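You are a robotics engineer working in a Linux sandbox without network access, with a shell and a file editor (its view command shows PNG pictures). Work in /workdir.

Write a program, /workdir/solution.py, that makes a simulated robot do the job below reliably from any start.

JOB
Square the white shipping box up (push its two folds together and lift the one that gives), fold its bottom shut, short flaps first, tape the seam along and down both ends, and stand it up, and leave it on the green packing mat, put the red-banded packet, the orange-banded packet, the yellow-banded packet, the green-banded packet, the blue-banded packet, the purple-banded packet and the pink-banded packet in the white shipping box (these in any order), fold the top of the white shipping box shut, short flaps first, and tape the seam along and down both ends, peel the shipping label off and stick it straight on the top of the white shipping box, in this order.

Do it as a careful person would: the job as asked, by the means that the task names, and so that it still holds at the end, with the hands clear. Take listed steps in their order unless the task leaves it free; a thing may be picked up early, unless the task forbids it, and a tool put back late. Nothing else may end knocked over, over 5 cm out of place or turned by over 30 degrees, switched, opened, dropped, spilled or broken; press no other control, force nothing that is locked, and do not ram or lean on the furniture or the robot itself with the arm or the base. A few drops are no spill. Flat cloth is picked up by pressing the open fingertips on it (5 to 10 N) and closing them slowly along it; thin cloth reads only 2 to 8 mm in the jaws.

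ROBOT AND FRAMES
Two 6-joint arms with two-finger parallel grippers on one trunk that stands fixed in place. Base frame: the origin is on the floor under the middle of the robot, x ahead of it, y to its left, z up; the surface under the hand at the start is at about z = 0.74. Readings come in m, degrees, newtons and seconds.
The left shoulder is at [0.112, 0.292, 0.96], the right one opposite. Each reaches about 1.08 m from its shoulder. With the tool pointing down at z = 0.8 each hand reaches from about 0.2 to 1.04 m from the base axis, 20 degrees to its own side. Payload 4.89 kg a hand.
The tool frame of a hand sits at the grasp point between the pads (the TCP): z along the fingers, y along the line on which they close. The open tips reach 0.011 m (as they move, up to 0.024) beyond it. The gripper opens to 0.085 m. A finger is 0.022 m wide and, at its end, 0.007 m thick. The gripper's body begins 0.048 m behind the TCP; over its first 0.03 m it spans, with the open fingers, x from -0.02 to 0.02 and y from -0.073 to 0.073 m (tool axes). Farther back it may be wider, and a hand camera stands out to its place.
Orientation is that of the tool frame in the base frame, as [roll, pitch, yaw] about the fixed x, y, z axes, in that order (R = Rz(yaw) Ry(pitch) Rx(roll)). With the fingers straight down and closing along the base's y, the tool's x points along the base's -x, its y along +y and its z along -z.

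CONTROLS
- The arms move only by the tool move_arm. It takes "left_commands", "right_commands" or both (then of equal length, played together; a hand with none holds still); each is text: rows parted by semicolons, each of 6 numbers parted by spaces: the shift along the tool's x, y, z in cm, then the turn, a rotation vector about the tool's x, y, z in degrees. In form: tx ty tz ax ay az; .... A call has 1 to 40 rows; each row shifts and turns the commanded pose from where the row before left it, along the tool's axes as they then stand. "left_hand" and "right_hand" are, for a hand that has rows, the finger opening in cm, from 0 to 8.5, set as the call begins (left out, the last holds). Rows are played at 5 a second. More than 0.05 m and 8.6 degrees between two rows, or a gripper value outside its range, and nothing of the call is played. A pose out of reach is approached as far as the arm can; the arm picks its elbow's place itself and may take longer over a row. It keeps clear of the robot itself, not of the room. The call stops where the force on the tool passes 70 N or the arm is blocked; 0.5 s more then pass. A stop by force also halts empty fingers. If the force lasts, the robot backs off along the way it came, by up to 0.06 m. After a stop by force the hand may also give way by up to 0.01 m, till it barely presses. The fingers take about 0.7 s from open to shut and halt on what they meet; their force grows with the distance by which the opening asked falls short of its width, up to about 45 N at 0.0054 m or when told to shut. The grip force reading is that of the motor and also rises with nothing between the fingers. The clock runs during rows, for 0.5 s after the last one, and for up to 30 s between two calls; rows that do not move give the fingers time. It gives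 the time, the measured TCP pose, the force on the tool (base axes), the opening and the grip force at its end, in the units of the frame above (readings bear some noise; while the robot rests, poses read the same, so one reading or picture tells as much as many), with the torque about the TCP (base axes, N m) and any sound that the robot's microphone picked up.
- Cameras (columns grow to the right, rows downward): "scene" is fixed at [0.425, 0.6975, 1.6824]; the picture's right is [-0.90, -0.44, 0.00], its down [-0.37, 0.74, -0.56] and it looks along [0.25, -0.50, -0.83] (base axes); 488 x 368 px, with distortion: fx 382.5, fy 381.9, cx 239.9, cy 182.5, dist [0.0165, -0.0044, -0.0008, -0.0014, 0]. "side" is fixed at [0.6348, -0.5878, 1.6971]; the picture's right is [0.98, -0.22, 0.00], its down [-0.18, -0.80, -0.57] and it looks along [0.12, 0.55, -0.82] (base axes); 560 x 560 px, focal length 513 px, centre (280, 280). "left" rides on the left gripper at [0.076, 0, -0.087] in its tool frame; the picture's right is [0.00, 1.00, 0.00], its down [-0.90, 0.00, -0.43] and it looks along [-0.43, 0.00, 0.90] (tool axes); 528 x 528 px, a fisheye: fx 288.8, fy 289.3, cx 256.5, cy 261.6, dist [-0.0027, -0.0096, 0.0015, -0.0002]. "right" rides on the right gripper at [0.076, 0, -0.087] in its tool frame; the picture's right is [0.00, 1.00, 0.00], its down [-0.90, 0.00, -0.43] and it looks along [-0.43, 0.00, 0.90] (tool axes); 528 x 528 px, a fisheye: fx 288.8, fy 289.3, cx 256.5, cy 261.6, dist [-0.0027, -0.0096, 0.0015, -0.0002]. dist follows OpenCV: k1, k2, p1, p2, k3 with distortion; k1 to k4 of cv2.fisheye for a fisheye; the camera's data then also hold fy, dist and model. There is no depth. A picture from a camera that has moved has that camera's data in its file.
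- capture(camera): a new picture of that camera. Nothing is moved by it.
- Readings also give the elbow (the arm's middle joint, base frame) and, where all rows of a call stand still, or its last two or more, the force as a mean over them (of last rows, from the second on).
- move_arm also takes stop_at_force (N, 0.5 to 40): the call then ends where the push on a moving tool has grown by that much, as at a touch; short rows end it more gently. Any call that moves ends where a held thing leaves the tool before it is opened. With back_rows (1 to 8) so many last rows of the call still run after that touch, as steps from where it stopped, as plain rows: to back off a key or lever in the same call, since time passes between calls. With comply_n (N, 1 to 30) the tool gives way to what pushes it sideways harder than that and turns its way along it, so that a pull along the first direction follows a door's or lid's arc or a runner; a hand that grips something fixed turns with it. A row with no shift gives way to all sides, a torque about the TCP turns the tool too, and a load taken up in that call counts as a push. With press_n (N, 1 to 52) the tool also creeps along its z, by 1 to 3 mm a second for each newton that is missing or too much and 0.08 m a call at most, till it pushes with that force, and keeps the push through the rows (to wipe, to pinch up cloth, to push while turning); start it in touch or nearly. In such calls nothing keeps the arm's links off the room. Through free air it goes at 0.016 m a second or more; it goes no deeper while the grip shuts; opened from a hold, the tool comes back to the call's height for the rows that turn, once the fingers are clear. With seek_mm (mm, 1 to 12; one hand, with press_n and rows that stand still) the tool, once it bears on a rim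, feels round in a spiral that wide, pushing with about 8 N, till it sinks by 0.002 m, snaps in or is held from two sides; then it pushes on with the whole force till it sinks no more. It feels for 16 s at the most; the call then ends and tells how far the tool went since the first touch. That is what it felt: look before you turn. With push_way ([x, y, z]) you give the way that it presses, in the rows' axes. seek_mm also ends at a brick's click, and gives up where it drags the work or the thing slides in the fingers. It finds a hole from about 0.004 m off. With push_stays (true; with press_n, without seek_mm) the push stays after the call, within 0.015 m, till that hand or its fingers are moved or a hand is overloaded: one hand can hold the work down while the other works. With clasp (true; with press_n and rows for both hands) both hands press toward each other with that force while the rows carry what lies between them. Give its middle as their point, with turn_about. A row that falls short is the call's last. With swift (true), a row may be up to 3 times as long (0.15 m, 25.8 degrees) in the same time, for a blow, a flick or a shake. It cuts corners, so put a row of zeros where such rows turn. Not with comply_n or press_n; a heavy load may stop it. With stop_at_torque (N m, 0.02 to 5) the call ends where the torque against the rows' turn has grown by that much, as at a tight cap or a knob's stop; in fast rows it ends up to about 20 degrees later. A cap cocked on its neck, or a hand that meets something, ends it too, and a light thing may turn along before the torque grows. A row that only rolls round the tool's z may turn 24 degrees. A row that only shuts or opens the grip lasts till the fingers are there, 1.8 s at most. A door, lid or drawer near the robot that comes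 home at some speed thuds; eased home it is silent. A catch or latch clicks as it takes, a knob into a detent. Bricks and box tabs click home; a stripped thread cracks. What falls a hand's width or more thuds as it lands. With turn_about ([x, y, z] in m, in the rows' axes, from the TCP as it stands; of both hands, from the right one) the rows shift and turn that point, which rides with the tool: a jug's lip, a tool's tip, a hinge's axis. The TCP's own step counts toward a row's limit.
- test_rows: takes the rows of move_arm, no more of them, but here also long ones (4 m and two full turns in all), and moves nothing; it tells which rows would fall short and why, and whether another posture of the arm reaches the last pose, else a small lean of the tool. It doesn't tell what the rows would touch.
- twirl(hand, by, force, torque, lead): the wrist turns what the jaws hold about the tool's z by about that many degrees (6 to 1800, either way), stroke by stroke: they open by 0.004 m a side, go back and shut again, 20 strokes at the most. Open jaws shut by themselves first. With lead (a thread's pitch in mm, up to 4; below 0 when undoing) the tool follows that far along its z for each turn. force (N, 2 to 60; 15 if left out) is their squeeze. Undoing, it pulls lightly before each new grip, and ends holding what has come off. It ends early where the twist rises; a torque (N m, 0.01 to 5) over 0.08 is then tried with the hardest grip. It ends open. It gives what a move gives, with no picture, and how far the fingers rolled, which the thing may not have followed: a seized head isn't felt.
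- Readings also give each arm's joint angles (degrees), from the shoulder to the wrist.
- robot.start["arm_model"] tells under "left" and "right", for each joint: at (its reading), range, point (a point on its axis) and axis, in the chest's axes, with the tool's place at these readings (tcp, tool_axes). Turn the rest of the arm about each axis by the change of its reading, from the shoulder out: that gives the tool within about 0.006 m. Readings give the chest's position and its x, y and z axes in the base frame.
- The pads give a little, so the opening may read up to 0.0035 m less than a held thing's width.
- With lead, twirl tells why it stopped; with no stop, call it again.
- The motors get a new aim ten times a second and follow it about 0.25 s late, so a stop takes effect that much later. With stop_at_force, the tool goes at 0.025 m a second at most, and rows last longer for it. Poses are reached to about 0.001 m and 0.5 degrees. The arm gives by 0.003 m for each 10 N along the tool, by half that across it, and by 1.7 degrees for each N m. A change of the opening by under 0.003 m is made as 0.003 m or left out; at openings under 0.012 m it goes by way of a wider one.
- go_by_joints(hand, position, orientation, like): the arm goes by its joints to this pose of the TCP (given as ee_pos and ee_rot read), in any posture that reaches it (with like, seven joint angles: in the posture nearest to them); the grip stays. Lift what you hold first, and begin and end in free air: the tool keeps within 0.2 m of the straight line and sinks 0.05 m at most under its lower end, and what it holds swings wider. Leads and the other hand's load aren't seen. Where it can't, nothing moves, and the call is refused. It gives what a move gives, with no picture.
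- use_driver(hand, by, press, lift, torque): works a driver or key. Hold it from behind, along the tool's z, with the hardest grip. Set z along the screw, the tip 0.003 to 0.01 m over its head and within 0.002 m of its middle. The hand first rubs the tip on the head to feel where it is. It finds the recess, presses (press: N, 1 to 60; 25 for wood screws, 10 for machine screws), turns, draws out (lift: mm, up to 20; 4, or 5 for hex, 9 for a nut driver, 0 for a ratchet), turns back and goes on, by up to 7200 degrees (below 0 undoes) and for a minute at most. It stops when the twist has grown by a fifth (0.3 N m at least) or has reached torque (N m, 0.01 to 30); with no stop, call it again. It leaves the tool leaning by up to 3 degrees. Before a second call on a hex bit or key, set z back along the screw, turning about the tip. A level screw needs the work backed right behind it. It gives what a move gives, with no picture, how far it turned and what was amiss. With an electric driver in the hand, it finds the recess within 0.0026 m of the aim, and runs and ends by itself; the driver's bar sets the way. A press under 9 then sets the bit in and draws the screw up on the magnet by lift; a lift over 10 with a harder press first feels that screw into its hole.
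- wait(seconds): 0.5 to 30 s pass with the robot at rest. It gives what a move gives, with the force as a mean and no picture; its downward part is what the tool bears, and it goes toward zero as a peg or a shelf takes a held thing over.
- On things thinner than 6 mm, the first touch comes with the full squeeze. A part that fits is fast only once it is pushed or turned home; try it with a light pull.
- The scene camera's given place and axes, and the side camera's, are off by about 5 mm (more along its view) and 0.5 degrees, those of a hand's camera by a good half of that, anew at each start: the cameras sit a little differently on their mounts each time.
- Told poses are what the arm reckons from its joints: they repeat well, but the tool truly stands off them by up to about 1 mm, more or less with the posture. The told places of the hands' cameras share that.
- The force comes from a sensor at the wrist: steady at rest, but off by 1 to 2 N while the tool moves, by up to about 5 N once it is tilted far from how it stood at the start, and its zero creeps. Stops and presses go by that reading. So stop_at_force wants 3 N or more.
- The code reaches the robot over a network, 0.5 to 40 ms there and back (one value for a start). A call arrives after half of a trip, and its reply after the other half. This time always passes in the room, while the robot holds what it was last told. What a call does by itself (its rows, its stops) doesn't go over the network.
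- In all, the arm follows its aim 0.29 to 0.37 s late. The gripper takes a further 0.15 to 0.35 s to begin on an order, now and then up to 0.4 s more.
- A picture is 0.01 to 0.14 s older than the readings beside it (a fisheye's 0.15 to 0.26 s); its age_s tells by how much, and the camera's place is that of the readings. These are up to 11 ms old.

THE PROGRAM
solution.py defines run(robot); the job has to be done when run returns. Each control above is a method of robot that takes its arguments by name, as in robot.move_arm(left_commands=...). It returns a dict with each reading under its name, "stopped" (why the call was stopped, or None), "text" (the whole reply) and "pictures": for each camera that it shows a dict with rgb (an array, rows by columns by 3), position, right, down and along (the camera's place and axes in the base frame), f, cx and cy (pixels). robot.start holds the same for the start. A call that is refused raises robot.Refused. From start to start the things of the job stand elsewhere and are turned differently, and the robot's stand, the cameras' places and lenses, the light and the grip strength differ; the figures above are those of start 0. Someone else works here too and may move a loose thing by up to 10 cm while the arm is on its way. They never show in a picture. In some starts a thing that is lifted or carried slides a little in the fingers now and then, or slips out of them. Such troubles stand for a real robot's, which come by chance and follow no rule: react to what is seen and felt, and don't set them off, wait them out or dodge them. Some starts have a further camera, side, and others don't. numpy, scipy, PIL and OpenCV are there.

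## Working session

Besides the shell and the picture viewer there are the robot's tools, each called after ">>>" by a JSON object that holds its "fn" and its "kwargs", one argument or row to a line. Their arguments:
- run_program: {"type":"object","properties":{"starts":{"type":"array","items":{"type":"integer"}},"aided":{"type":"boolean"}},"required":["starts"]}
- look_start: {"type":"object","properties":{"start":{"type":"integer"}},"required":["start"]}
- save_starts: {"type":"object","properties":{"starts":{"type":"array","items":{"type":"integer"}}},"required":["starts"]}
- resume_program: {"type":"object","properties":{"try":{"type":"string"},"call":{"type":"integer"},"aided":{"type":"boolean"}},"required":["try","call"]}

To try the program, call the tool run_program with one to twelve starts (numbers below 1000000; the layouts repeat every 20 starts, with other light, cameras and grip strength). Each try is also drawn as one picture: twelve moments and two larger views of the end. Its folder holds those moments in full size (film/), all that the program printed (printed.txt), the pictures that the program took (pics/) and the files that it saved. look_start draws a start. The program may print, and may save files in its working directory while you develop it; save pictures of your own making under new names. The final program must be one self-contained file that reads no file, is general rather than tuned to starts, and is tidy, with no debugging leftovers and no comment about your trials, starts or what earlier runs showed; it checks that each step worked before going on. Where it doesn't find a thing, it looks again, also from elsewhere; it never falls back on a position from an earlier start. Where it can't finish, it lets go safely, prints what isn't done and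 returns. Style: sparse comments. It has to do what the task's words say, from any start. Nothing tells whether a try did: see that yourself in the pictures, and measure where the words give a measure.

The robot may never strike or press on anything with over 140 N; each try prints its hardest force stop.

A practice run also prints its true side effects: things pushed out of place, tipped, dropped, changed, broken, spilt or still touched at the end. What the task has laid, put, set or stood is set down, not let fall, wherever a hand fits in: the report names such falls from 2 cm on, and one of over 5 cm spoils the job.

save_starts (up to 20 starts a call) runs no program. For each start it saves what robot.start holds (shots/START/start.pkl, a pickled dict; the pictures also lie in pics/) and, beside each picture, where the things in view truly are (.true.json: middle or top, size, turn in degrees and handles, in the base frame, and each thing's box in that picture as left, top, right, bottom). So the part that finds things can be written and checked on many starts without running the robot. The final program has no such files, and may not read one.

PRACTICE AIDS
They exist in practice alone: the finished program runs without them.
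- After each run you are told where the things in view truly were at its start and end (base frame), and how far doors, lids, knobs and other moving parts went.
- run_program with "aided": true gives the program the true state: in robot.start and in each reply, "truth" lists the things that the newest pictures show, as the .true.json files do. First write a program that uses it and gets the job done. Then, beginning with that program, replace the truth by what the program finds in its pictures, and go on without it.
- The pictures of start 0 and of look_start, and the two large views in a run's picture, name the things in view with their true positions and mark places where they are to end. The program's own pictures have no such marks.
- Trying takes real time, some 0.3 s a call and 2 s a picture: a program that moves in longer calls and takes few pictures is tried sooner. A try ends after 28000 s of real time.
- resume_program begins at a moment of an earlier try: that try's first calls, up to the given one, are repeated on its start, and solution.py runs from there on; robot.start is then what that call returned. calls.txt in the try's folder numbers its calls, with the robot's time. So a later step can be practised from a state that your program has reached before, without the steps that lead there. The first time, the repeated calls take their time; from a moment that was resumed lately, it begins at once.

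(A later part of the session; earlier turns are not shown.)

>>> {"fn": "run_program", "kwargs": {
  "starts": [300,306,307,308,313,318,319,303],
  "aided": true
}}

```text
start 300: the program ran to its end; ended at 943 s after 409 calls; force stops 0; side effects: pc packet1 was dropped, not set down; pc packet6 was dropped, not set down; pc packet0 was dropped, not set down; pc packet3 was dropped, not set down; pc packet4 was dropped, not set down; pc packet2 was dropped, not set down; picture: runs/073_start300/film.png
truly, at the start (base frame, m): white shipping box middle [0.74, 0.135, 0.742], turned -90.0 degrees; green packing mat top [0.748, 0.05, 0.74], turned 90.0 degrees; red-banded packet middle [0.609, 0.363, 0.75], turned -157.0 degrees; white shipping box inside top [0.695, 0.135, 0.828], turned -90.0 degrees; orange-banded packet middle [0.72, 0.345, 0.75], turned -92.0 degrees; yellow-banded packet middle [0.846, 0.328, 0.75], turned 8.0 degrees; green-banded packet middle [0.919, 0.456, 0.75], turned 60.0 degrees; blue-banded packet middle [0.605, 0.477, 0.75], turned -121.0 degrees; purple-banded packet middle [0.745, 0.571, 0.75], turned -177.0 degrees; pink-banded packet middle [0.802, 0.459, 0.75], turned -40.0 degrees; shipping label middle [0.798, -0.415, 0.815], turned -90.0 degrees; white shipping box back bottom flap middle [0.646, -0.035, 0.752], turned to 0.0 degrees (shut 90.0, open 0.0); white shipping box right bottom flap middle [0.65, -0.08, 0.745], turned to -0.0 degrees (shut 90.0, open 0.0); white shipping box back wall middle [0.74, -0.035, 0.752], turned to 178.0 degrees (shut 90.0, open 0.0); white shipping box front bottom flap middle [0.646, 0.135, 0.742], turned to 0.0 degrees (shut 90.0, open 0.0); white shipping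 box right wall middle [0.74, -0.08, 0.745], turned to 2.0 degrees (shut 90.0, open 0.0)
truly, at the end (base frame, m): white shipping box middle [0.783, 0.075, 0.792], turned -91.0 degrees; green packing mat top [0.748, 0.05, 0.74], turned 90.0 degrees; red-banded packet middle [0.691, 0.095, 0.755], turned 92.0 degrees; white shipping box inside top [0.696, 0.077, 0.748], turned -91.0 degrees; orange-banded packet middle [0.639, 0.349, 0.749], turned -15.0 degrees; yellow-banded packet middle [0.722, -0.003, 0.757], turned -36.0 degrees; green-banded packet middle [0.806, 0.352, 0.749], turned -89.0 degrees; blue-banded packet middle [0.741, 0.121, 0.757], turned -93.0 degrees; purple-banded packet middle [0.745, 0.141, 0.778], turned -90.0 degrees; pink-banded packet middle [0.676, 0.433, 0.749], turned -20.0 degrees; shipping label middle [0.798, -0.415, 0.815], turned -90.0 degrees; white shipping box left top flap middle [0.698, 0.205, 0.882], turned to 1.0 degrees (shut 90.0, open 0.0); white shipping box back top flap middle [0.61, 0.073, 0.886], turned to 0.9 degrees (shut 90.0, open 0.0); white shipping box left wall middle [0.698, 0.206, 0.792], turned to 88.4 degrees (shut 90.0, open 0.0)
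truly, parts that move: white shipping box back bottom flap turns from 90 (shut) to 0 (open) degrees: 0 at the start, 0 to 90.3 on the way, 90 at the end; white shipping box right bottom flap turns from 90 (shut) to 0 (open) degrees: -0 at the start, -0 to 144 on the way, 89.9 at the end; white shipping box back wall turns from 90 (shut) to 0 (open) degrees: 178 at the start, 54 to 178 on the way, 91.6 at the end; white shipping box front bottom flap turns from 90 (shut) to 0 (open) degrees: 0 at the start, 0 to 90.3 on the way, 90.1 at the end; white shipping box right wall turns from 90 (shut) to 0 (open) degrees: 2 at the start, 2 to 135 on the way, 88.4 at the end; white shipping box left wall turns from 90 (shut) to 0 (open) degrees: 2 at the start, 2 to 93.7 on the way, 88.4 at the end; white shipping box left bottom flap turns from 90 (shut) to 0 (open) degrees: 0 at the start, 0 to 146.7 on the way, 89.7 at the end; white shipping box left top flap turns from 90 (shut) to 0 (open) degrees: 0 at the start, -0.4 to 1 on the way, 1 at the end
265 OFF hold [ 3.8 -0.1 -5.3] pic [34]
544 heard thud call 223
593 heard thud call 244
637 packets missing {'red'}
657 heard thud call 274
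702 packets missing {'red', 'orange'}
736 short by 0.0155
741 short by 0.0151
746 short by 0.0149
772 heard thud call 324
813 packets missing {'red', 'orange', 'pink'}
833 heard thud call 354
874 packets missing {'red', 'orange', 'pink'}
896 heard thud call 385
939 packets missing {'red', 'orange', 'pink', 'green'}
Given up: not in the box: the packets banded red, orange, green, pink. Not done: put the packets in, fold its top shut, tape its top, stick the label on.
square@0[bw=178; bw=86 lw=94 rw=94] fold@63[rbf=88; lw=88 rbf=87; bbf=50 fbf=50 lw=88] tape@98[sag-0; lw=88; rw=88] stand@185[lw=88 rw=88; lw=88] put@209[blu(-89,399,59) DROP@-86; rw=88; blu(43,45,85) LEFT IN; red(-86,285,17) DROP@-13; ora(28,270,85) DROP@24; lw=88; pur(48,496,2) ok; pin(107,387,-41) DROP@9; yel(143,259,10) DROP@-86; rw=88; yel(26,-75,-37) LEFT IN; gre(210,388,63) DROP@57; lw=88]
grip 35 t 943 calls 409 box[5 7 1] gun[2 3 0] hold[4 1 5] packet[3 4 4]

start 306: the program ran to its end; ended at 1266 s after 584 calls; force stops 0; side effects: pc packet5 was dropped, not set down; pc packet1 was dropped, not set down; pc packet3 was dropped, not set down; orange-banded packet was let fall 22 cm into its place; green-banded packet was let fall 23 cm into its place; purple-banded packet was let fall 23 cm into its place; picture: runs/073_start306/film.png
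truly, at the start (base frame, m): white shipping box middle [0.784, -0.014, 0.742], turned -73.0 degrees; green packing mat top [0.798, -0.05, 0.74], turned 90.0 degrees; red-banded packet middle [0.654, 0.363, 0.75], turned 94.0 degrees; white shipping box inside top [0.742, -0.027, 0.828], turned -73.0 degrees; orange-banded packet middle [0.691, 0.241, 0.75], turned 177.0 degrees; yellow-banded packet middle [0.849, 0.279, 0.75], turned -82.0 degrees; green-banded packet middle [0.937, 0.265, 0.75], turned 126.0 degrees; blue-banded packet middle [0.723, 0.417, 0.75], turned -90.0 degrees; purple-banded packet middle [0.831, 0.464, 0.75], turned -1.0 degrees; pink-banded packet middle [0.967, 0.389, 0.75], turned 95.0 degrees; shipping label middle [0.864, -0.536, 0.815], turned -119.0 degrees; white shipping box back bottom flap middle [0.743, -0.204, 0.752], turned to 0.0 degrees (shut 90.0, open 0.0); white shipping box front bottom flap middle [0.695, -0.041, 0.742], turned to 0.0 degrees (shut 90.0, open 0.0); white shipping box left bottom flap middle [0.685, 0.003, 0.749], turned to 0.0 degrees (shut 90.0, open 0.0); white shipping box back wall middle [0.833, -0.177, 0.752], turned to 178.0 degrees (shut 90.0, open 0.0); white shipping box left wall middle [0.772, 0.029, 0.749], turned to 2.0 degrees (shut 90.0, open 0.0)
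truly, at the end (base frame, m): white shipping box middle [0.838, -0.021, 0.792], turned -87.0 degrees; green packing mat top [0.798, -0.05, 0.74], turned 90.0 degrees; red-banded packet middle [0.8, 0.032, 0.757], turned 93.0 degrees; white shipping box inside top [0.751, -0.025, 0.748], turned -87.0 degrees; orange-banded packet middle [0.661, 0.13, 0.749], turned -169.0 degrees; yellow-banded packet middle [0.687, 0.05, 0.77], turned 90.0 degrees; green-banded packet middle [0.759, 0.163, 0.749], turned -150.0 degrees; blue-banded packet middle [0.806, -0.074, 0.757], turned 92.0 degrees; purple-banded packet middle [0.714, 0.014, 0.757], turned 57.0 degrees; pink-banded packet middle [0.784, 0.107, 0.935], turned 103.0 degrees; shipping label middle [0.864, -0.536, 0.815], turned -119.0 degrees; white shipping box right top flap middle [0.758, -0.159, 0.882], turned to 0.0 degrees (shut 90.0, open 0.0)
truly, parts that move: white shipping box back bottom flap turns from 90 (shut) to 0 (open) degrees: 0 at the start, 0 to 90.3 on the way, 90 at the end; white shipping box front bottom flap turns from 90 (shut) to 0 (open) degrees: 0 at the start, 0 to 90.3 on the way, 90 at the end; white shipping box left bottom flap turns from 90 (shut) to 0 (open) degrees: 0 at the start, 0 to 145.3 on the way, 89.7 at the end; white shipping box back wall turns from 90 (shut) to 0 (open) degrees: 178 at the start, 45.1 to 178 on the way, 91.5 at the end; white shipping box left wall turns from 90 (shut) to 0 (open) degrees: 2 at the start, 2 to 121.7 on the way, 88.5 at the end; white shipping box left top flap turns from 90 (shut) to 0 (open) degrees: 0 at the start, -0.4 to 0 on the way, -0.4 at the end; white shipping box right wall turns from 90 (shut) to 0 (open) degrees: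 2 at the start, 2 to 134.9 on the way, 88.5 at the end; white shipping box right bottom flap turns from 90 (shut) to 0 (open) degrees: -0 at the start, -0 to 147.5 on the way, 89.9 at the end
95 box_is_at False true off [ 3. -2.  0.] pic [12, 13]
Setback: the box has moved 43
109 OTHER SHAPE bw=87 lw=93 rw=93 pic [16, 17]
590 heard thud call 239
693 heard thud call 280
882 short by 0.0224
886 short by 0.0222
889 short by 0.0221
915 heard thud call 381
955 packets missing {'green'}
1022 packets missing {'green'}
1079 packets missing {'pink', 'green'}
1110 packets missing {'pink', 'green'}
1140 packets missing {'pink', 'green'}
1170 packets missing {'pink', 'green'}
1201 packets missing {'pink', 'green'}
1231 packets missing {'pink', 'green'}
1262 packets missing {'pink', 'green'}
Given up: not in the box: the packets banded orange, green, pink. Not done: put the packets in, fold its top shut, tape its top, stick the label on.
square@0[bw=178; bw=87 lw=93 rw=93] fold@60[lbf=88; bbf=49 fbf=50 lbf=88] tape@95[sag0; sag14] stand@188[] put@212[red(-86,389,-89) ok; ora(-50,267,-5) DROP@46; blu(-14,443,88) ok; pur(93,487,-5) DROP@-86; pur(-41,47,77) lean15 the fingers missed a packet; pur(-42,46,57) lean15 the fingers missed a packet; pur(-42,47,52) LEFT IN; yel(114,298,-89) ok; gre(195,274,-48) DROP@58; pin(235,400,-91) drag; ora(175,-282,68) a packet lies out of reach; pin(110,369,-68) DROP@0; ora(177,-282,68) a packet lies out of reach; ora(176,-283,68) a packet lies out of reach; ora(177,-283,68) a packet lies out of reach; ora(177,-285,67) a packet lies out of reach; ora(177,-281,68) a packet lies out of reach; ora(177,-283,68) a packet lies out of reach]
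grip 21 t 1266 calls 584 box[3 4 2] gun[5 6 0] hold[3 1 2] packet[3 6 6]

start 307: the program ran to its end; ended at 1598 s after 761 calls; force stops 0; side effects: pc packet0 was dropped, not set down; pc packet1 was dropped, not set down; pc packet6 was dropped, not set down; pc packet5 was dropped, not set down; pc packet3 was dropped, not set down; pc packet2 was dropped, not set down; picture: runs/073_start307/film.png
truly, at the start (base frame, m): white shipping box middle [0.84, 0.135, 0.742], turned -90.0 degrees; green packing mat top [0.848, 0.05, 0.74], turned 90.0 degrees; red-banded packet middle [0.726, 0.326, 0.75], turned 92.0 degrees; white shipping box inside top [0.795, 0.135, 0.828], turned -90.0 degrees; orange-banded packet middle [1.066, 0.378, 0.75], turned -76.0 degrees; yellow-banded packet middle [0.88, 0.377, 0.75], turned 124.0 degrees; green-banded packet middle [0.976, 0.345, 0.75], turned -93.0 degrees; blue-banded packet middle [0.729, 0.519, 0.75], turned 65.0 degrees; purple-banded packet middle [0.794, 0.337, 0.75], turned 83.0 degrees; pink-banded packet middle [0.867, 0.498, 0.75], turned -163.0 degrees; shipping label middle [0.898, -0.415, 0.815], turned -90.0 degrees; white shipping box back bottom flap middle [0.746, -0.035, 0.752], turned to 0.0 degrees (shut 90.0, open 0.0); white shipping box back wall middle [0.84, -0.035, 0.752], turned to 178.0 degrees (shut 90.0, open 0.0); white shipping box front bottom flap middle [0.746, 0.135, 0.742], turned to 0.0 degrees (shut 90.0, open 0.0); white shipping box left bottom flap middle [0.75, 0.18, 0.749], turned to 0.0 degrees (shut 90.0, open 0.0); blue tape gun middle [0.864, -0.26, 0.769], turned 0.0 degrees
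truly, at the end (base frame, m): white shipping box middle [0.88, 0.048, 0.792], turned -93.0 degrees; green packing mat top [0.848, 0.05, 0.74], turned 90.0 degrees; red-banded packet middle [0.725, 0.265, 0.749], turned -86.0 degrees; orange-banded packet middle [0.891, 0.204, 0.75], turned 170.0 degrees; yellow-banded packet middle [0.807, 0.068, 0.756], turned -88.0 degrees; green-banded packet middle [1.017, 0.321, 0.75], turned -175.0 degrees; blue-banded packet middle [0.849, 0.109, 0.757], turned 97.0 degrees; purple-banded packet middle [0.768, 0.306, 0.749], turned -81.0 degrees; pink-banded packet middle [0.816, 0.351, 0.749], turned -59.0 degrees; shipping label middle [0.898, -0.415, 0.815], turned -90.0 degrees
truly, parts that move: white shipping box back bottom flap turns from 90 (shut) to 0 (open) degrees: 0 at the start, 0 to 90.3 on the way, 90.2 at the end; white shipping box back wall turns from 90 (shut) to 0 (open) degrees: 178 at the start, 45 to 178 on the way, 90.1 at the end; white shipping box front bottom flap turns from 90 (shut) to 0 (open) degrees: 0 at the start, 0 to 90.3 on the way, 90.1 at the end; white shipping box left bottom flap turns from 90 (shut) to 0 (open) degrees: 0 at the start, 0 to 144 on the way, 89.9 at the end; white shipping box left wall turns from 90 (shut) to 0 (open) degrees: 2 at the start, 2 to 125.1 on the way, 89.9 at the end; white shipping box left top flap turns from 90 (shut) to 0 (open) degrees: 0 at the start, 0 to 1.3 on the way, 0.1 at the end; white shipping box right wall turns from 90 (shut) to 0 (open) degrees: 2 at the start, 2 to 135 on the way, 89.9 at the end; white shipping box right bottom flap turns from 90 (shut) to 0 (open) degrees: -0 at the start, -0 to 147.7 on the way, 89.9 at the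 end
558 heard thud call 233
600 packets missing {'red'}
658 heard thud call 276
700 packets missing {'red', 'purple'}
716 heard thud call 306
758 packets missing {'red', 'purple', 'pink'}
808 packets missing {'red', 'purple', 'pink'}
894 packets missing {'red', 'purple', 'pink'}
950 packets missing {'red', 'purple', 'pink'}
970 heard thud call 429
1012 packets missing {'red', 'pink', 'purple', 'orange'}
1030 heard thud call 459
1070 packets missing {'red', 'purple', 'pink'}
1094 heard thud call 492
1136 packets missing {'red', 'pink', 'purple', 'orange'}
1192 packets missing {'red', 'purple', 'pink'}
1222 packets missing {'red', 'purple', 'pink'}
1253 packets missing {'red', 'pink', 'purple', 'orange'}
1308 packets missing {'red', 'purple', 'pink'}
1338 packets missing {'red', 'pink', 'purple', 'orange'}
1393 packets missing {'red', 'purple', 'pink'}
1424 packets missing {'red', 'pink', 'purple', 'orange'}
1478 packets missing {'red', 'purple', 'pink'}
1508 packets missing {'red', 'pink', 'purple', 'orange'}
1563 packets missing {'red', 'pink', 'purple'}
1594 packets missing {'red', 'purple', 'pink'}
Given up: not in the box: the packets banded red, orange, green, purple, pink. Not done: put the packets in, fold its top shut, tape its top, stick the label on.
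square@0[bw=178; bw=86 lw=94 rw=94] fold@63[lbf=88; bbf=50 fbf=50 lbf=88] tape@98[sag-0] stand@193[] put@217[red(-65,269,-89) DROP@30; blu(-72,464,64) ok; pur(-5,289,80) DROP@25; pin(59,442,16) DROP@280; yel(73,324,-51) the fingers missed a packet; gre(178,292,90) drag; ora(265,327,-81) drag; yel(79,323,-51) the yellow-banded packet has moved; gre(68,346,64) the fingers missed a packet; ora(136,338,74) DROP@54; yel(-9,382,-38) DROP@-16; yel(10,19,-87) LEFT IN; gre(57,355,66) DROP@165; gre(209,279,11) the fingers found no room behind a packet; ora(316,-40,19) a packet lies out of reach; ora(316,-42,15) a packet lies out of reach; gre(211,279,9) the fingers found no room behind a packet; ora(318,-43,19) a packet lies out of reach; gre(212,277,8) the fingers found no room behind a packet; ora(318,-44,23) a packet lies out of reach; gre(211,277,10) the fingers found no room behind a packet; ora(318,-43,16) a packet lies out of reach; gre(211,278,9) the fingers found no room behind a packet; ora(319,-41,20) a packet lies out of reach]
grip 28 t 1598 calls 761 box[3 6 2] gun[1 3 1] hold[3 1 4] packet[4 3 5]

start 308: the program ran to its end; ended at 919 s after 384 calls; force stops 0; side effects: pc packet6 was dropped, not set down; pc packet5 was dropped, not set down; purple-banded packet was let fall 23 cm into its place; picture: runs/073_start308/film.png
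truly, at the start (base frame, m): white shipping box middle [0.675, -0.026, 0.742], turned -88.0 degrees; green packing mat top [0.698, -0.1, 0.74], turned 90.0 degrees; red-banded packet middle [0.592, 0.195, 0.75], turned -87.0 degrees; white shipping box inside top [0.63, -0.027, 0.828], turned -88.0 degrees; orange-banded packet middle [0.712, 0.182, 0.75], turned 105.0 degrees; yellow-banded packet middle [0.827, 0.169, 0.75], turned 32.0 degrees; green-banded packet middle [0.904, 0.288, 0.75], turned 121.0 degrees; blue-banded packet middle [0.601, 0.379, 0.75], turned -35.0 degrees; purple-banded packet middle [0.784, 0.335, 0.75], turned 53.0 degrees; pink-banded packet middle [0.523, 0.208, 0.75], turned -91.0 degrees; shipping label middle [0.629, -0.594, 0.815], turned -89.0 degrees; white shipping box right wall middle [0.683, -0.241, 0.745], turned to 2.0 degrees (shut 90.0, open 0.0); white shipping box back wall middle [0.681, -0.196, 0.752], turned to 178.0 degrees (shut 90.0, open 0.0); white shipping box back top flap middle [0.775, -0.192, 0.752], turned to 0.0 degrees (shut 90.0, open 0.0); blue tape gun middle [0.72, -0.412, 0.769], turned 4.0 degrees; white shipping box right bottom flap middle [0.593, -0.244, 0.745], turned to -0.0 degrees (shut 90.0, open 0.0)
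truly, at the end (base frame, m): white shipping box middle [0.733, -0.071, 0.792], turned -90.0 degrees; green packing mat top [0.698, -0.1, 0.74], turned 90.0 degrees; red-banded packet middle [0.704, -0.024, 0.757], turned 91.0 degrees; white shipping box inside top [0.647, -0.071, 0.748], turned -90.0 degrees; orange-banded packet middle [0.586, -0.026, 0.757], turned -89.0 degrees; yellow-banded packet middle [0.647, -0.023, 0.757], turned 91.0 degrees; green-banded packet middle [0.599, -0.122, 0.757], turned 90.0 degrees; blue-banded packet middle [0.693, -0.122, 0.757], turned -89.0 degrees; purple-banded packet middle [0.579, 0.114, 0.75], turned 64.0 degrees; pink-banded packet middle [0.532, 0.162, 0.749], turned -87.0 degrees; shipping label middle [0.629, -0.594, 0.815], turned -89.0 degrees; white shipping box right top flap middle [0.647, -0.206, 0.882], turned to -0.0 degrees (shut 90.0, open 0.0); label feeder middle [0.652, -0.593, 0.777], turned -89.0 degrees; white shipping box right wall middle [0.646, -0.206, 0.792], turned to 88.2 degrees (shut 90.0, open 0.0); white shipping box back top flap middle [0.561, -0.076, 0.886], turned to 1.2 degrees (shut 90.0, open 0.0); blue tape gun middle [0.721, -0.411, 0.769], turned 3.0 degrees
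truly, parts that move: white shipping box right wall turns from 90 (shut) to 0 (open) degrees: 2 at the start, 2 to 134.9 on the way, 88.2 at the end; white shipping box back wall turns from 90 (shut) to 0 (open) degrees: 178 at the start, 45.1 to 178 on the way, 91.8 at the end; white shipping box back top flap turns from 90 (shut) to 0 (open) degrees: 0 at the start, 0 to 1.2 on the way, 1.2 at the end; white shipping box right bottom flap turns from 90 (shut) to 0 (open) degrees: -0 at the start, -0 to 144.8 on the way, 89.9 at the end; white shipping box back bottom flap turns from 90 (shut) to 0 (open) degrees: 0 at the start, 0 to 90.3 on the way, 90.1 at the end; white shipping box left wall turns from 90 (shut) to 0 (open) degrees: 2 at the start, 2 to 124.8 on the way, 88.2 at the end; white shipping box left top flap turns from 90 (shut) to 0 (open) degrees: 0 at the start, 0 to 0.8 on the way, 0.8 at the end; white shipping box left bottom flap turns from 90 (shut) to 0 (open) degrees: 0 at the start, 0 to 145.7 on the way, 89.8 at the end
520 heard thud call 218
561 packets missing {'pink'}
702 heard thud call 287
743 packets missing {'purple', 'pink'}
761 heard thud call 317
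802 packets missing {'purple', 'pink'}
878 short by 0.0035
914 packets missing {'purple', 'pink'}
Given up: not in the box: the packets banded purple, pink. Not done: put the packets in, fold its top shut, tape its top, stick the label on.
square@0[bw=178; bw=86 lw=94 rw=94] fold@52[rbf=88; bbf=50 fbf=51 lw=88] tape@87[sag-0; lw=88] stand@178[lw=88 rw=88; rw=88] put@202[pin(-117,282,87) DROP@36; lw=88; red(-51,269,86) ok; blu(-41,455,-35) ok; ora(69,266,-75) ok; pur(141,410,51) DROP@19; yel(174,244,22) DROP@59; gre(252,355,-61) ok; yel(122,378,18) ok]
grip 43 t 919 calls 384 box[5 5 1] gun[2 4 1] hold[2 0 1] packet[3 3 6]

start 313: the program ran to its end; ended at 1152 s after 504 calls; force stops 0; side effects: pc packet0 on the floor; pc packet5 on the floor; pc packet5 was dropped, not set down; pc packet6 was dropped, not set down; pc packet0 was dropped, not set down; pc packet4 was dropped, not set down; picture: runs/073_start313/film.png
truly, at the start (base frame, m): white shipping box middle [0.74, 0.035, 0.742], turned -90.0 degrees; green packing mat top [0.748, -0.05, 0.74], turned 90.0 degrees; red-banded packet middle [0.608, 0.237, 0.75], turned 21.0 degrees; white shipping box inside top [0.695, 0.035, 0.828], turned -90.0 degrees; orange-banded packet middle [0.733, 0.272, 0.75], turned 20.0 degrees; yellow-banded packet middle [0.94, 0.33, 0.75], turned 99.0 degrees; green-banded packet middle [0.93, 0.225, 0.75], turned 9.0 degrees; blue-banded packet middle [0.733, 0.388, 0.75], turned 126.0 degrees; purple-banded packet middle [0.587, 0.386, 0.75], turned 101.0 degrees; pink-banded packet middle [0.865, 0.381, 0.75], turned -75.0 degrees; shipping label middle [0.798, -0.515, 0.815], turned -90.0 degrees; white shipping box back bottom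 flap middle [0.646, -0.135, 0.752], turned to 0.0 degrees (shut 90.0, open 0.0); white shipping box back wall middle [0.74, -0.135, 0.752], turned to 178.0 degrees (shut 90.0, open 0.0); white shipping box front bottom flap middle [0.646, 0.035, 0.742], turned to 0.0 degrees (shut 90.0, open 0.0); white shipping box back top flap middle [0.834, -0.135, 0.752], turned to 0.0 degrees (shut 90.0, open 0.0); white shipping box left bottom flap middle [0.65, 0.08, 0.749], turned to 0.0 degrees (shut 90.0, open 0.0)
truly, at the end (base frame, m): white shipping box middle [0.742, -0.08, 0.792], turned -92.0 degrees; green packing mat top [0.748, -0.05, 0.74], turned 90.0 degrees; red-banded packet middle [0.079, 0.243, 0.01], turned 39.0 degrees; white shipping box inside top [0.656, -0.077, 0.748], turned -92.0 degrees; orange-banded packet middle [0.696, -0.031, 0.757], turned 88.0 degrees; yellow-banded packet middle [0.611, -0.11, 0.757], turned 58.0 degrees; green-banded packet middle [0.696, -0.129, 0.757], turned -84.0 degrees; blue-banded packet middle [0.727, -0.068, 0.767], turned -91.0 degrees; purple-banded packet middle [0.517, 0.382, 0.01], turned -62.0 degrees; pink-banded packet middle [0.94, 0.45, 0.749], turned -102.0 degrees; shipping label middle [0.798, -0.515, 0.815], turned -90.0 degrees; white shipping box right top flap middle [0.651, -0.21, 0.883], turned to -0.0 degrees (shut 90.0, open 0.0); white shipping box right wall middle [0.651, -0.21, 0.793], turned to 89.2 degrees (shut 90.0, open 0.0); white shipping box back top flap middle [0.568, -0.076, 0.887], turned to -1.3 degrees (shut 90.0, open 0.0)
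truly, parts that move: white shipping box back bottom flap turns from 90 (shut) to 0 (open) degrees: 0 at the start, 0 to 90.3 on the way, 89.8 at the end; white shipping box back wall turns from 90 (shut) to 0 (open) degrees: 178 at the start, 45 to 178 on the way, 90.8 at the end; white shipping box front bottom flap turns from 90 (shut) to 0 (open) degrees: 0 at the start, 0 to 90.3 on the way, 89.8 at the end; white shipping box back top flap turns from 90 (shut) to 0 (open) degrees: 0 at the start, -1.3 to 0.8 on the way, -1.3 at the end; white shipping box left bottom flap turns from 90 (shut) to 0 (open) degrees: 0 at the start, 0 to 144.6 on the way, 89.7 at the end; white shipping box left wall turns from 90 (shut) to 0 (open) degrees: 2 at the start, 2 to 124.7 on the way, 89.2 at the end; white shipping box left top flap turns from 90 (shut) to 0 (open) degrees: 0 at the start, 0 to 0 on the way, 0 at the end; white shipping box right wall turns from 90 (shut) to 0 (open) degrees: 2 at the start, 2 to 135 on the way, 89.2 at the end
93 box_is_at False true off [1. 1. 0.] pic [12, 13]
Setback: the box has moved 43
107 OTHER SHAPE bw=86 lw=94 rw=94 pic [16, 17]
551 heard thud, thud, thud call 223
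596 packets missing {'purple'}
613 heard thud, thud call 253
656 packets missing {'red', 'purple'}
676 heard thud call 283
720 packets missing {'blue', 'red', 'purple'}
778 heard thud call 326
819 packets missing {'blue', 'red', 'purple'}
837 heard thud call 356
878 packets missing {'blue', 'red', 'purple'}
898 heard thud call 386
939 packets missing {'blue', 'red', 'purple'}
1068 packets missing {'blue', 'pink', 'red', 'purple'}
1119 packets missing {'blue', 'pink', 'red', 'purple'}
1148 packets missing {'blue', 'pink', 'red', 'purple'}
Given up: not in the box: the packets banded red, blue, purple, pink. Not done: put the packets in, fold its top shut, tape its top, stick the label on.
square@0[bw=178; bw=86 lw=94 rw=94] fold@60[lbf=88; bbf=50 fbf=50 lbf=88] tape@95[sag-0; sag3] stand@183[] put@207[pur(-100,418,-84) DROP@222; red(-86,274,21) DROP@88; blu(43,416,-55) DROP@-86; ora(38,306,16) ok; pin(173,408,-78) DROP@269; gre(215,260,10) DROP@99; yel(232,363,-75) DROP@-86; yel(-0,140,87) BOX AWAY; gre(216,468,-6) ok; pin(398,492,58) drag; yel(-45,-31,71) lean17 the load slipped out of the fingers; yel(-48,-29,58) LEFT IN]
grip 22 t 1152 calls 504 box[5 4 2] gun[3 5 0] hold[3 1 3] packet[1 4 5]

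start 318: the program ran to its end; ended at 1072 s after 481 calls; force stops 0; side effects: pc packet2 was dropped, not set down; pc packet4 was dropped, not set down; pc packet5 was dropped, not set down; pc packet1 was dropped, not set down; pc packet6 was dropped, not set down; pc packet3 was dropped, not set down; picture: runs/073_start318/film.png
truly, at the start (base frame, m): white shipping box middle [0.628, 0.161, 0.742], turned -77.0 degrees; green packing mat top [0.698, 0.1, 0.74], turned 90.0 degrees; red-banded packet middle [0.696, 0.409, 0.75], turned -76.0 degrees; white shipping box inside top [0.585, 0.151, 0.828], turned -77.0 degrees; orange-banded packet middle [0.592, 0.36, 0.75], turned 149.0 degrees; yellow-banded packet middle [0.811, 0.599, 0.75], turned -73.0 degrees; green-banded packet middle [0.877, 0.443, 0.75], turned 119.0 degrees; blue-banded packet middle [0.666, 0.627, 0.75], turned 9.0 degrees; purple-banded packet middle [0.594, 0.482, 0.75], turned 117.0 degrees; pink-banded packet middle [0.764, 0.506, 0.75], turned 4.0 degrees; shipping label middle [0.669, -0.412, 0.815], turned -119.0 degrees; white shipping box back bottom flap middle [0.576, -0.026, 0.752], turned to 0.0 degrees (shut 90.0, open 0.0); white shipping box right bottom flap middle [0.591, -0.069, 0.745], turned to -0.0 degrees (shut 90.0, open 0.0); white shipping box back wall middle [0.668, -0.004, 0.752], turned to 178.0 degrees (shut 90.0, open 0.0); white shipping box front bottom flap middle [0.537, 0.139, 0.742], turned to 0.0 degrees (shut 90.0, open 0.0); white shipping box back top flap middle [0.759, 0.017, 0.752], turned to 0.0 degrees (shut 90.0, open 0.0)
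truly, at the end (base frame, m): white shipping box middle [0.736, 0.113, 0.792], turned -86.0 degrees; green packing mat top [0.698, 0.1, 0.74], turned 90.0 degrees; red-banded packet middle [0.708, 0.169, 0.757], turned 94.0 degrees; white shipping box inside top [0.649, 0.106, 0.748], turned -86.0 degrees; orange-banded packet middle [0.531, 0.359, 0.749], turned 152.0 degrees; yellow-banded packet middle [0.644, 0.439, 0.749], turned -90.0 degrees; green-banded packet middle [0.702, 0.055, 0.757], turned -88.0 degrees; blue-banded packet middle [0.616, 0.1, 0.752], turned -129.0 degrees; purple-banded packet middle [0.588, 0.264, 0.749], turned -177.0 degrees; pink-banded packet middle [0.663, 0.18, 0.757], turned -87.0 degrees; shipping label middle [0.669, -0.412, 0.815], turned -119.0 degrees; white shipping box left top flap middle [0.64, 0.237, 0.882], turned to 0.2 degrees (shut 90.0, open 0.0); label feeder middle [0.689, -0.424, 0.777], turned -119.0 degrees; white shipping box left wall middle [0.64, 0.237, 0.792], turned to 89.4 degrees (shut 90.0, open 0.0); white shipping box back top flap middle [0.562, 0.099, 0.886], turned to -1.4 degrees (shut 90.0, open 0.0)
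truly, parts that move: white shipping box back bottom flap turns from 90 (shut) to 0 (open) degrees: 0 at the start, -1.5 to 90.3 on the way, 90 at the end; white shipping box right bottom flap turns from 90 (shut) to 0 (open) degrees: -0 at the start, -0 to 145.2 on the way, 89.7 at the end; white shipping box back wall turns from 90 (shut) to 0 (open) degrees: 178 at the start, 45 to 178 on the way, 90.6 at the end; white shipping box front bottom flap turns from 90 (shut) to 0 (open) degrees: 0 at the start, -1.5 to 90.3 on the way, 90 at the end; white shipping box back top flap turns from 90 (shut) to 0 (open) degrees: 0 at the start, -1.4 to 1.3 on the way, -1.4 at the end; white shipping box left top flap turns from 90 (shut) to 0 (open) degrees: 0 at the start, -0.5 to 0.2 on the way, 0.2 at the end; white shipping box front top flap turns from 90 (shut) to 0 (open) degrees: 0 at the start, -0.9 to 0.8 on the way, -0.9 at the end; white shipping box left wall turns from 90 (shut) to 0 (open) degrees: 2 at the start, 2 to 122.5 on the way, 89.4 at the end
269 OFF hold [ 4.2 -0.6 -7.5] pic [36]
536 heard thud call 229
579 packets missing {'orange'}
596 heard thud call 259
638 packets missing {'orange', 'purple'}
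657 heard thud call 289
702 packets missing {'blue', 'orange', 'purple'}
766 packets missing {'blue', 'orange', 'purple'}
800 short by 0.0083
806 short by 0.0074
832 heard thud call 367
872 packets missing {'blue', 'purple'}
896 heard thud call 398
939 packets missing {'blue', 'yellow', 'orange', 'purple'}
959 heard thud call 428
999 packets missing {'blue', 'yellow', 'orange', 'purple'}
1068 packets missing {'blue', 'yellow', 'orange', 'purple'}
Given up: not in the box: the packets banded orange, yellow, blue, purple. Not done: put the packets in, fold its top shut, tape its top, stick the label on.
square@0[bw=178; bw=86 lw=94 rw=94] fold@69[lw=92 rbf=88; rbf=88; bbf=50 fbf=51 rbf=88] tape@104[sag0; sag5] stand@190[] put@215[ora(-54,258,-19) DROP@3; pur(-41,361,-67) DROP@114; blu(56,521,1) DROP@-10; red(75,302,-84) DROP@-86; red(-24,61,60) lean8 ok; pin(149,394,-5) DROP@-51; pin(16,77,-92) LEFT IN; yel(190,486,-75) DROP@14; gre(243,323,-65) DROP@-86; gre(4,-38,30) ok]
grip 22 t 1072 calls 481 box[4 4 2] gun[4 6 0] hold[4 1 7] packet[2 6 4]

start 319: the program ran to its end; ended at 1375 s after 608 calls; force stops 0; side effects: pc packet6 was dropped, not set down; pc packet3 was dropped, not set down; pc packet1 was dropped, not set down; pc packet5 was dropped, not set down; pc packet0 was dropped, not set down; red-banded packet was let fall 23 cm into its place; picture: runs/073_start319/film.png
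truly, at the start (base frame, m): white shipping box middle [0.735, 0.046, 0.742], turned -93.0 degrees; green packing mat top [0.798, -0.05, 0.74], turned 90.0 degrees; red-banded packet middle [0.688, 0.263, 0.75], turned 124.0 degrees; white shipping box inside top [0.69, 0.049, 0.828], turned -93.0 degrees; orange-banded packet middle [0.819, 0.235, 0.75], turned 8.0 degrees; yellow-banded packet middle [1.019, 0.257, 0.75], turned 19.0 degrees; green-banded packet middle [0.923, 0.215, 0.75], turned -82.0 degrees; blue-banded packet middle [0.696, 0.428, 0.75], turned -161.0 degrees; purple-banded packet middle [0.844, 0.363, 0.75], turned -127.0 degrees; pink-banded packet middle [1.005, 0.343, 0.75], turned -7.0 degrees; shipping label middle [0.838, -0.566, 0.815], turned -89.0 degrees; white shipping box back bottom flap middle [0.631, -0.118, 0.752], turned to 0.0 degrees (shut 90.0, open 0.0); white shipping box back wall middle [0.724, -0.123, 0.752], turned to 178.0 degrees (shut 90.0, open 0.0); white shipping box back top flap middle [0.818, -0.129, 0.752], turned to 0.0 degrees (shut 90.0, open 0.0); white shipping box front bottom flap middle [0.641, 0.052, 0.742], turned to 0.0 degrees (shut 90.0, open 0.0); white shipping box left bottom flap middle [0.648, 0.097, 0.749], turned to 0.0 degrees (shut 90.0, open 0.0)
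truly, at the end (base frame, m): white shipping box middle [0.839, -0.016, 0.792], turned -90.0 degrees; green packing mat top [0.798, -0.05, 0.74], turned 90.0 degrees; red-banded packet middle [0.798, 0.044, 0.757], turned -90.0 degrees; white shipping box inside top [0.752, -0.016, 0.748], turned -90.0 degrees; orange-banded packet middle [0.68, 0.333, 0.749], turned -105.0 degrees; yellow-banded packet middle [0.78, 0.332, 0.75], turned 75.0 degrees; green-banded packet middle [0.721, 0.308, 0.749], turned -105.0 degrees; blue-banded packet middle [0.803, -0.065, 0.757], turned 92.0 degrees; purple-banded packet middle [0.867, 0.154, 0.749], turned 148.0 degrees; pink-banded packet middle [0.692, -0.001, 0.755], turned 92.0 degrees; shipping label middle [0.838, -0.566, 0.815], turned -89.0 degrees; white shipping box right top flap middle [0.752, -0.148, 0.882], turned to 0.0 degrees (shut 90.0, open 0.0)
truly, parts that move: white shipping box back bottom flap turns from 90 (shut) to 0 (open) degrees: 0 at the start, 0 to 90.4 on the way, 90.1 at the end; white shipping box back wall turns from 90 (shut) to 0 (open) degrees: 178 at the start, 45 to 178 on the way, 90.1 at the end; white shipping box back top flap turns from 90 (shut) to 0 (open) degrees: 0 at the start, -0.4 to 1.1 on the way, -0.4 at the end; white shipping box front bottom flap turns from 90 (shut) to 0 (open) degrees: 0 at the start, 0 to 90.4 on the way, 90.1 at the end; white shipping box left bottom flap turns from 90 (shut) to 0 (open) degrees: 0 at the start, 0 to 141.1 on the way, 89.8 at the end; white shipping box left wall turns from 90 (shut) to 0 (open) degrees: 2 at the start, 2 to 125.7 on the way, 89.9 at the end; white shipping box left top flap turns from 90 (shut) to 0 (open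) degrees: 0 at the start, 0 to 0 on the way, -0 at the end; white shipping box front top flap turns from 90 (shut) to 0 (open) degrees: 0 at the start, 0 to 0.3 on the way, -0 at the end
535 heard thud call 224
600 short by 0.0058
664 heard thud call 273
705 packets missing {'orange'}
724 heard thud call 303
768 packets missing {'purple', 'orange'}
784 heard thud call 333
824 packets missing {'purple', 'orange', 'green'}
899 packets missing {'purple', 'orange', 'green'}
918 heard thud call 391
963 packets missing {'purple', 'orange', 'green', 'pink'}
1023 packets missing {'purple', 'orange', 'green', 'pink'}
1083 packets missing {'purple', 'orange', 'green', 'pink'}
1143 packets missing {'purple', 'orange', 'green', 'pink'}
1200 packets missing {'purple', 'orange', 'green', 'pink'}
1255 packets missing {'purple', 'orange', 'green', 'pink'}
1313 packets missing {'purple', 'orange', 'green', 'pink'}
1370 packets missing {'purple', 'orange', 'green', 'pink'}
Given up: not in the box: the packets banded orange, yellow, green, purple, pink. Not done: put the packets in, fold its top shut, tape its top, stick the label on.
square@0[bw=178; bw=86 lw=94 rw=94] fold@55[lbf=86; bbf=50 fbf=50 lbf=87] tape@90[sag1] stand@184[] put@208[red(-56,281,-55) DROP@-58; red(23,79,48) lean9 ok; blu(-48,443,19) ok; ora(73,257,7) DROP@116; pur(95,376,51) DROP@60; gre(175,228,-81) DROP@79; pin(257,355,-12) drag; yel(283,272,19) drag; pin(118,360,-5) DROP@-86; yel(180,295,-87) the fingers missed a packet; yel(179,297,89) the fingers missed a packet; yel(182,296,88) drag; yel(59,331,79) the fingers missed a packet; yel(62,331,79) drag; yel(24,350,73) the fingers missed a packet; yel(26,348,74) the fingers missed a packet]
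grip 27 t 1375 calls 608 box[5 7 2] gun[3 4 0] hold[1 1 2] packet[4 3 3]

start 303: the program ran to its end; ended at 1155 s after 516 calls; force stops 0; side effects: pc packet3 was dropped, not set down; pc packet0 was dropped, not set down; pc packet2 was dropped, not set down; yellow-banded packet was let fall 24 cm into its place; green-banded packet was let fall 23 cm into its place; picture: runs/073_start303/film.png
truly, at the start (base frame, m): white shipping box middle [0.693, 0.085, 0.742], turned -88.0 degrees; green packing mat top [0.698, 0.0, 0.74], turned 90.0 degrees; red-banded packet middle [0.615, 0.313, 0.75], turned 3.0 degrees; white shipping box inside top [0.648, 0.083, 0.828], turned -88.0 degrees; orange-banded packet middle [0.768, 0.288, 0.75], turned -59.0 degrees; yellow-banded packet middle [0.709, 0.507, 0.75], turned 179.0 degrees; green-banded packet middle [0.94, 0.316, 0.75], turned 66.0 degrees; blue-banded packet middle [0.587, 0.409, 0.75], turned 74.0 degrees; purple-banded packet middle [0.726, 0.41, 0.75], turned -83.0 degrees; pink-banded packet middle [0.907, 0.486, 0.75], turned -132.0 degrees; shipping label middle [0.855, -0.45, 0.815], turned -89.0 degrees; white shipping box back bottom flap middle [0.606, -0.089, 0.752], turned to 0.0 degrees (shut 90.0, open 0.0); white shipping box back wall middle [0.699, -0.085, 0.752], turned to 178.0 degrees (shut 90.0, open 0.0); white shipping box right bottom flap middle [0.611, -0.134, 0.745], turned to -0.0 degrees (shut 90.0, open 0.0); white shipping box right wall middle [0.701, -0.13, 0.745], turned to 2.0 degrees (shut 90.0, open 0.0); white shipping box back top flap middle [0.793, -0.082, 0.752], turned to 0.0 degrees (shut 90.0, open 0.0)
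truly, at the end (base frame, m): white shipping box middle [0.737, 0.03, 0.792], turned -89.0 degrees; green packing mat top [0.698, 0.0, 0.74], turned 90.0 degrees; red-banded packet middle [0.636, 0.317, 0.749], turned 75.0 degrees; white shipping box inside top [0.651, 0.028, 0.748], turned -89.0 degrees; orange-banded packet middle [0.586, -0.048, 0.77], turned 91.0 degrees; yellow-banded packet middle [0.6, 0.023, 0.755], turned 108.0 degrees; green-banded packet middle [0.671, -0.014, 0.757], turned -89.0 degrees; blue-banded packet middle [0.701, 0.081, 0.757], turned 89.0 degrees; purple-banded packet middle [0.715, -0.029, 0.757], turned 91.0 degrees; pink-banded packet middle [0.624, 0.084, 0.757], turned -55.0 degrees; shipping label middle [0.855, -0.45, 0.815], turned -89.0 degrees; white shipping box left top flap middle [0.648, 0.158, 0.882], turned to -0.1 degrees (shut 90.0, open 0.0); white shipping box right top flap middle [0.653, -0.105, 0.882], turned to -0.0 degrees (shut 90.0, open 0.0); blue tape gun middle [0.693, -0.299, 0.769], turned 5.0 degrees; white shipping box left wall middle [0.648, 0.158, 0.792], turned to 88.6 degrees (shut 90.0, open 0.0)
truly, parts that move: white shipping box back bottom flap turns from 90 (shut) to 0 (open) degrees: 0 at the start, 0 to 90.3 on the way, 90 at the end; white shipping box back wall turns from 90 (shut) to 0 (open) degrees: 178 at the start, 45.1 to 178 on the way, 91.4 at the end; white shipping box right bottom flap turns from 90 (shut) to 0 (open) degrees: -0 at the start, -0 to 145.9 on the way, 89.7 at the end; white shipping box right wall turns from 90 (shut) to 0 (open) degrees: 2 at the start, 2 to 134.9 on the way, 88.6 at the end; white shipping box back top flap turns from 90 (shut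) to 0 (open) degrees: 0 at the start, -1.3 to 1.2 on the way, -1.2 at the end; white shipping box left wall turns from 90 (shut) to 0 (open) degrees: 2 at the start, 2 to 124.3 on the way, 88.6 at the end; white shipping box left top flap turns from 90 (shut) to 0 (open) degrees: 0 at the start, -0.1 to 0.4 on the way, -0.1 at the end; white shipping box left bottom flap turns from 90 (shut) to 0 (open) degrees: 0 at the start, 0 to 146.2 on the way, 89.7 at the end
102 box_is_at False true off [ 2. -2.  1.] pic [12, 13]
Setback: the box has moved 49
116 OTHER SHAPE bw=86 lw=94 rw=94 pic [16, 17]
271 OFF hold [-0.3 -0.4 -6.9] pic [34]
601 heard thud call 249
642 packets missing {'red'}
663 heard thud call 279
703 packets missing {'red'}
767 heard thud call 323
809 packets missing {'red'}
846 short by 0.0053
874 heard thud call 367
914 packets missing {'red'}
968 packets missing {'red'}
1020 packets missing {'red'}
1077 packets missing {'red'}
1108 short by 0.0202
1112 short by 0.0204
1116 short by 0.0196
1151 packets missing {'red'}
Given up: not in the box: the packets banded red. Not done: put the packets in, fold its top shut, tape its top, stick the label on.
square@0[bw=178; bw=86 lw=94 rw=94] fold@66[bbf=51 fbf=51] tape@101[sag0] stand@197[] put@222[blu(-62,386,73) ok; red(-31,295,6) DROP@2; yel(54,482,-1) DROP@-86; yel(-45,-10,-63) LEFT IN; pur(68,388,-83) ok; ora(115,269,-61) DROP@41; pin(255,463,53) ok; gre(279,300,80) DROP@-86; gre(20,-39,89) lean8 the fingers missed a packet; gre(22,-38,89) lean8 the fingers missed a packet; gre(24,-39,-87) LEFT IN; ora(41,258,77) the fingers missed a packet; ora(43,257,76) ok]
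grip 37 t 1155 calls 516 box[2 3 1] gun[3 2 0] hold[3 1 7] packet[2 4 6]
```

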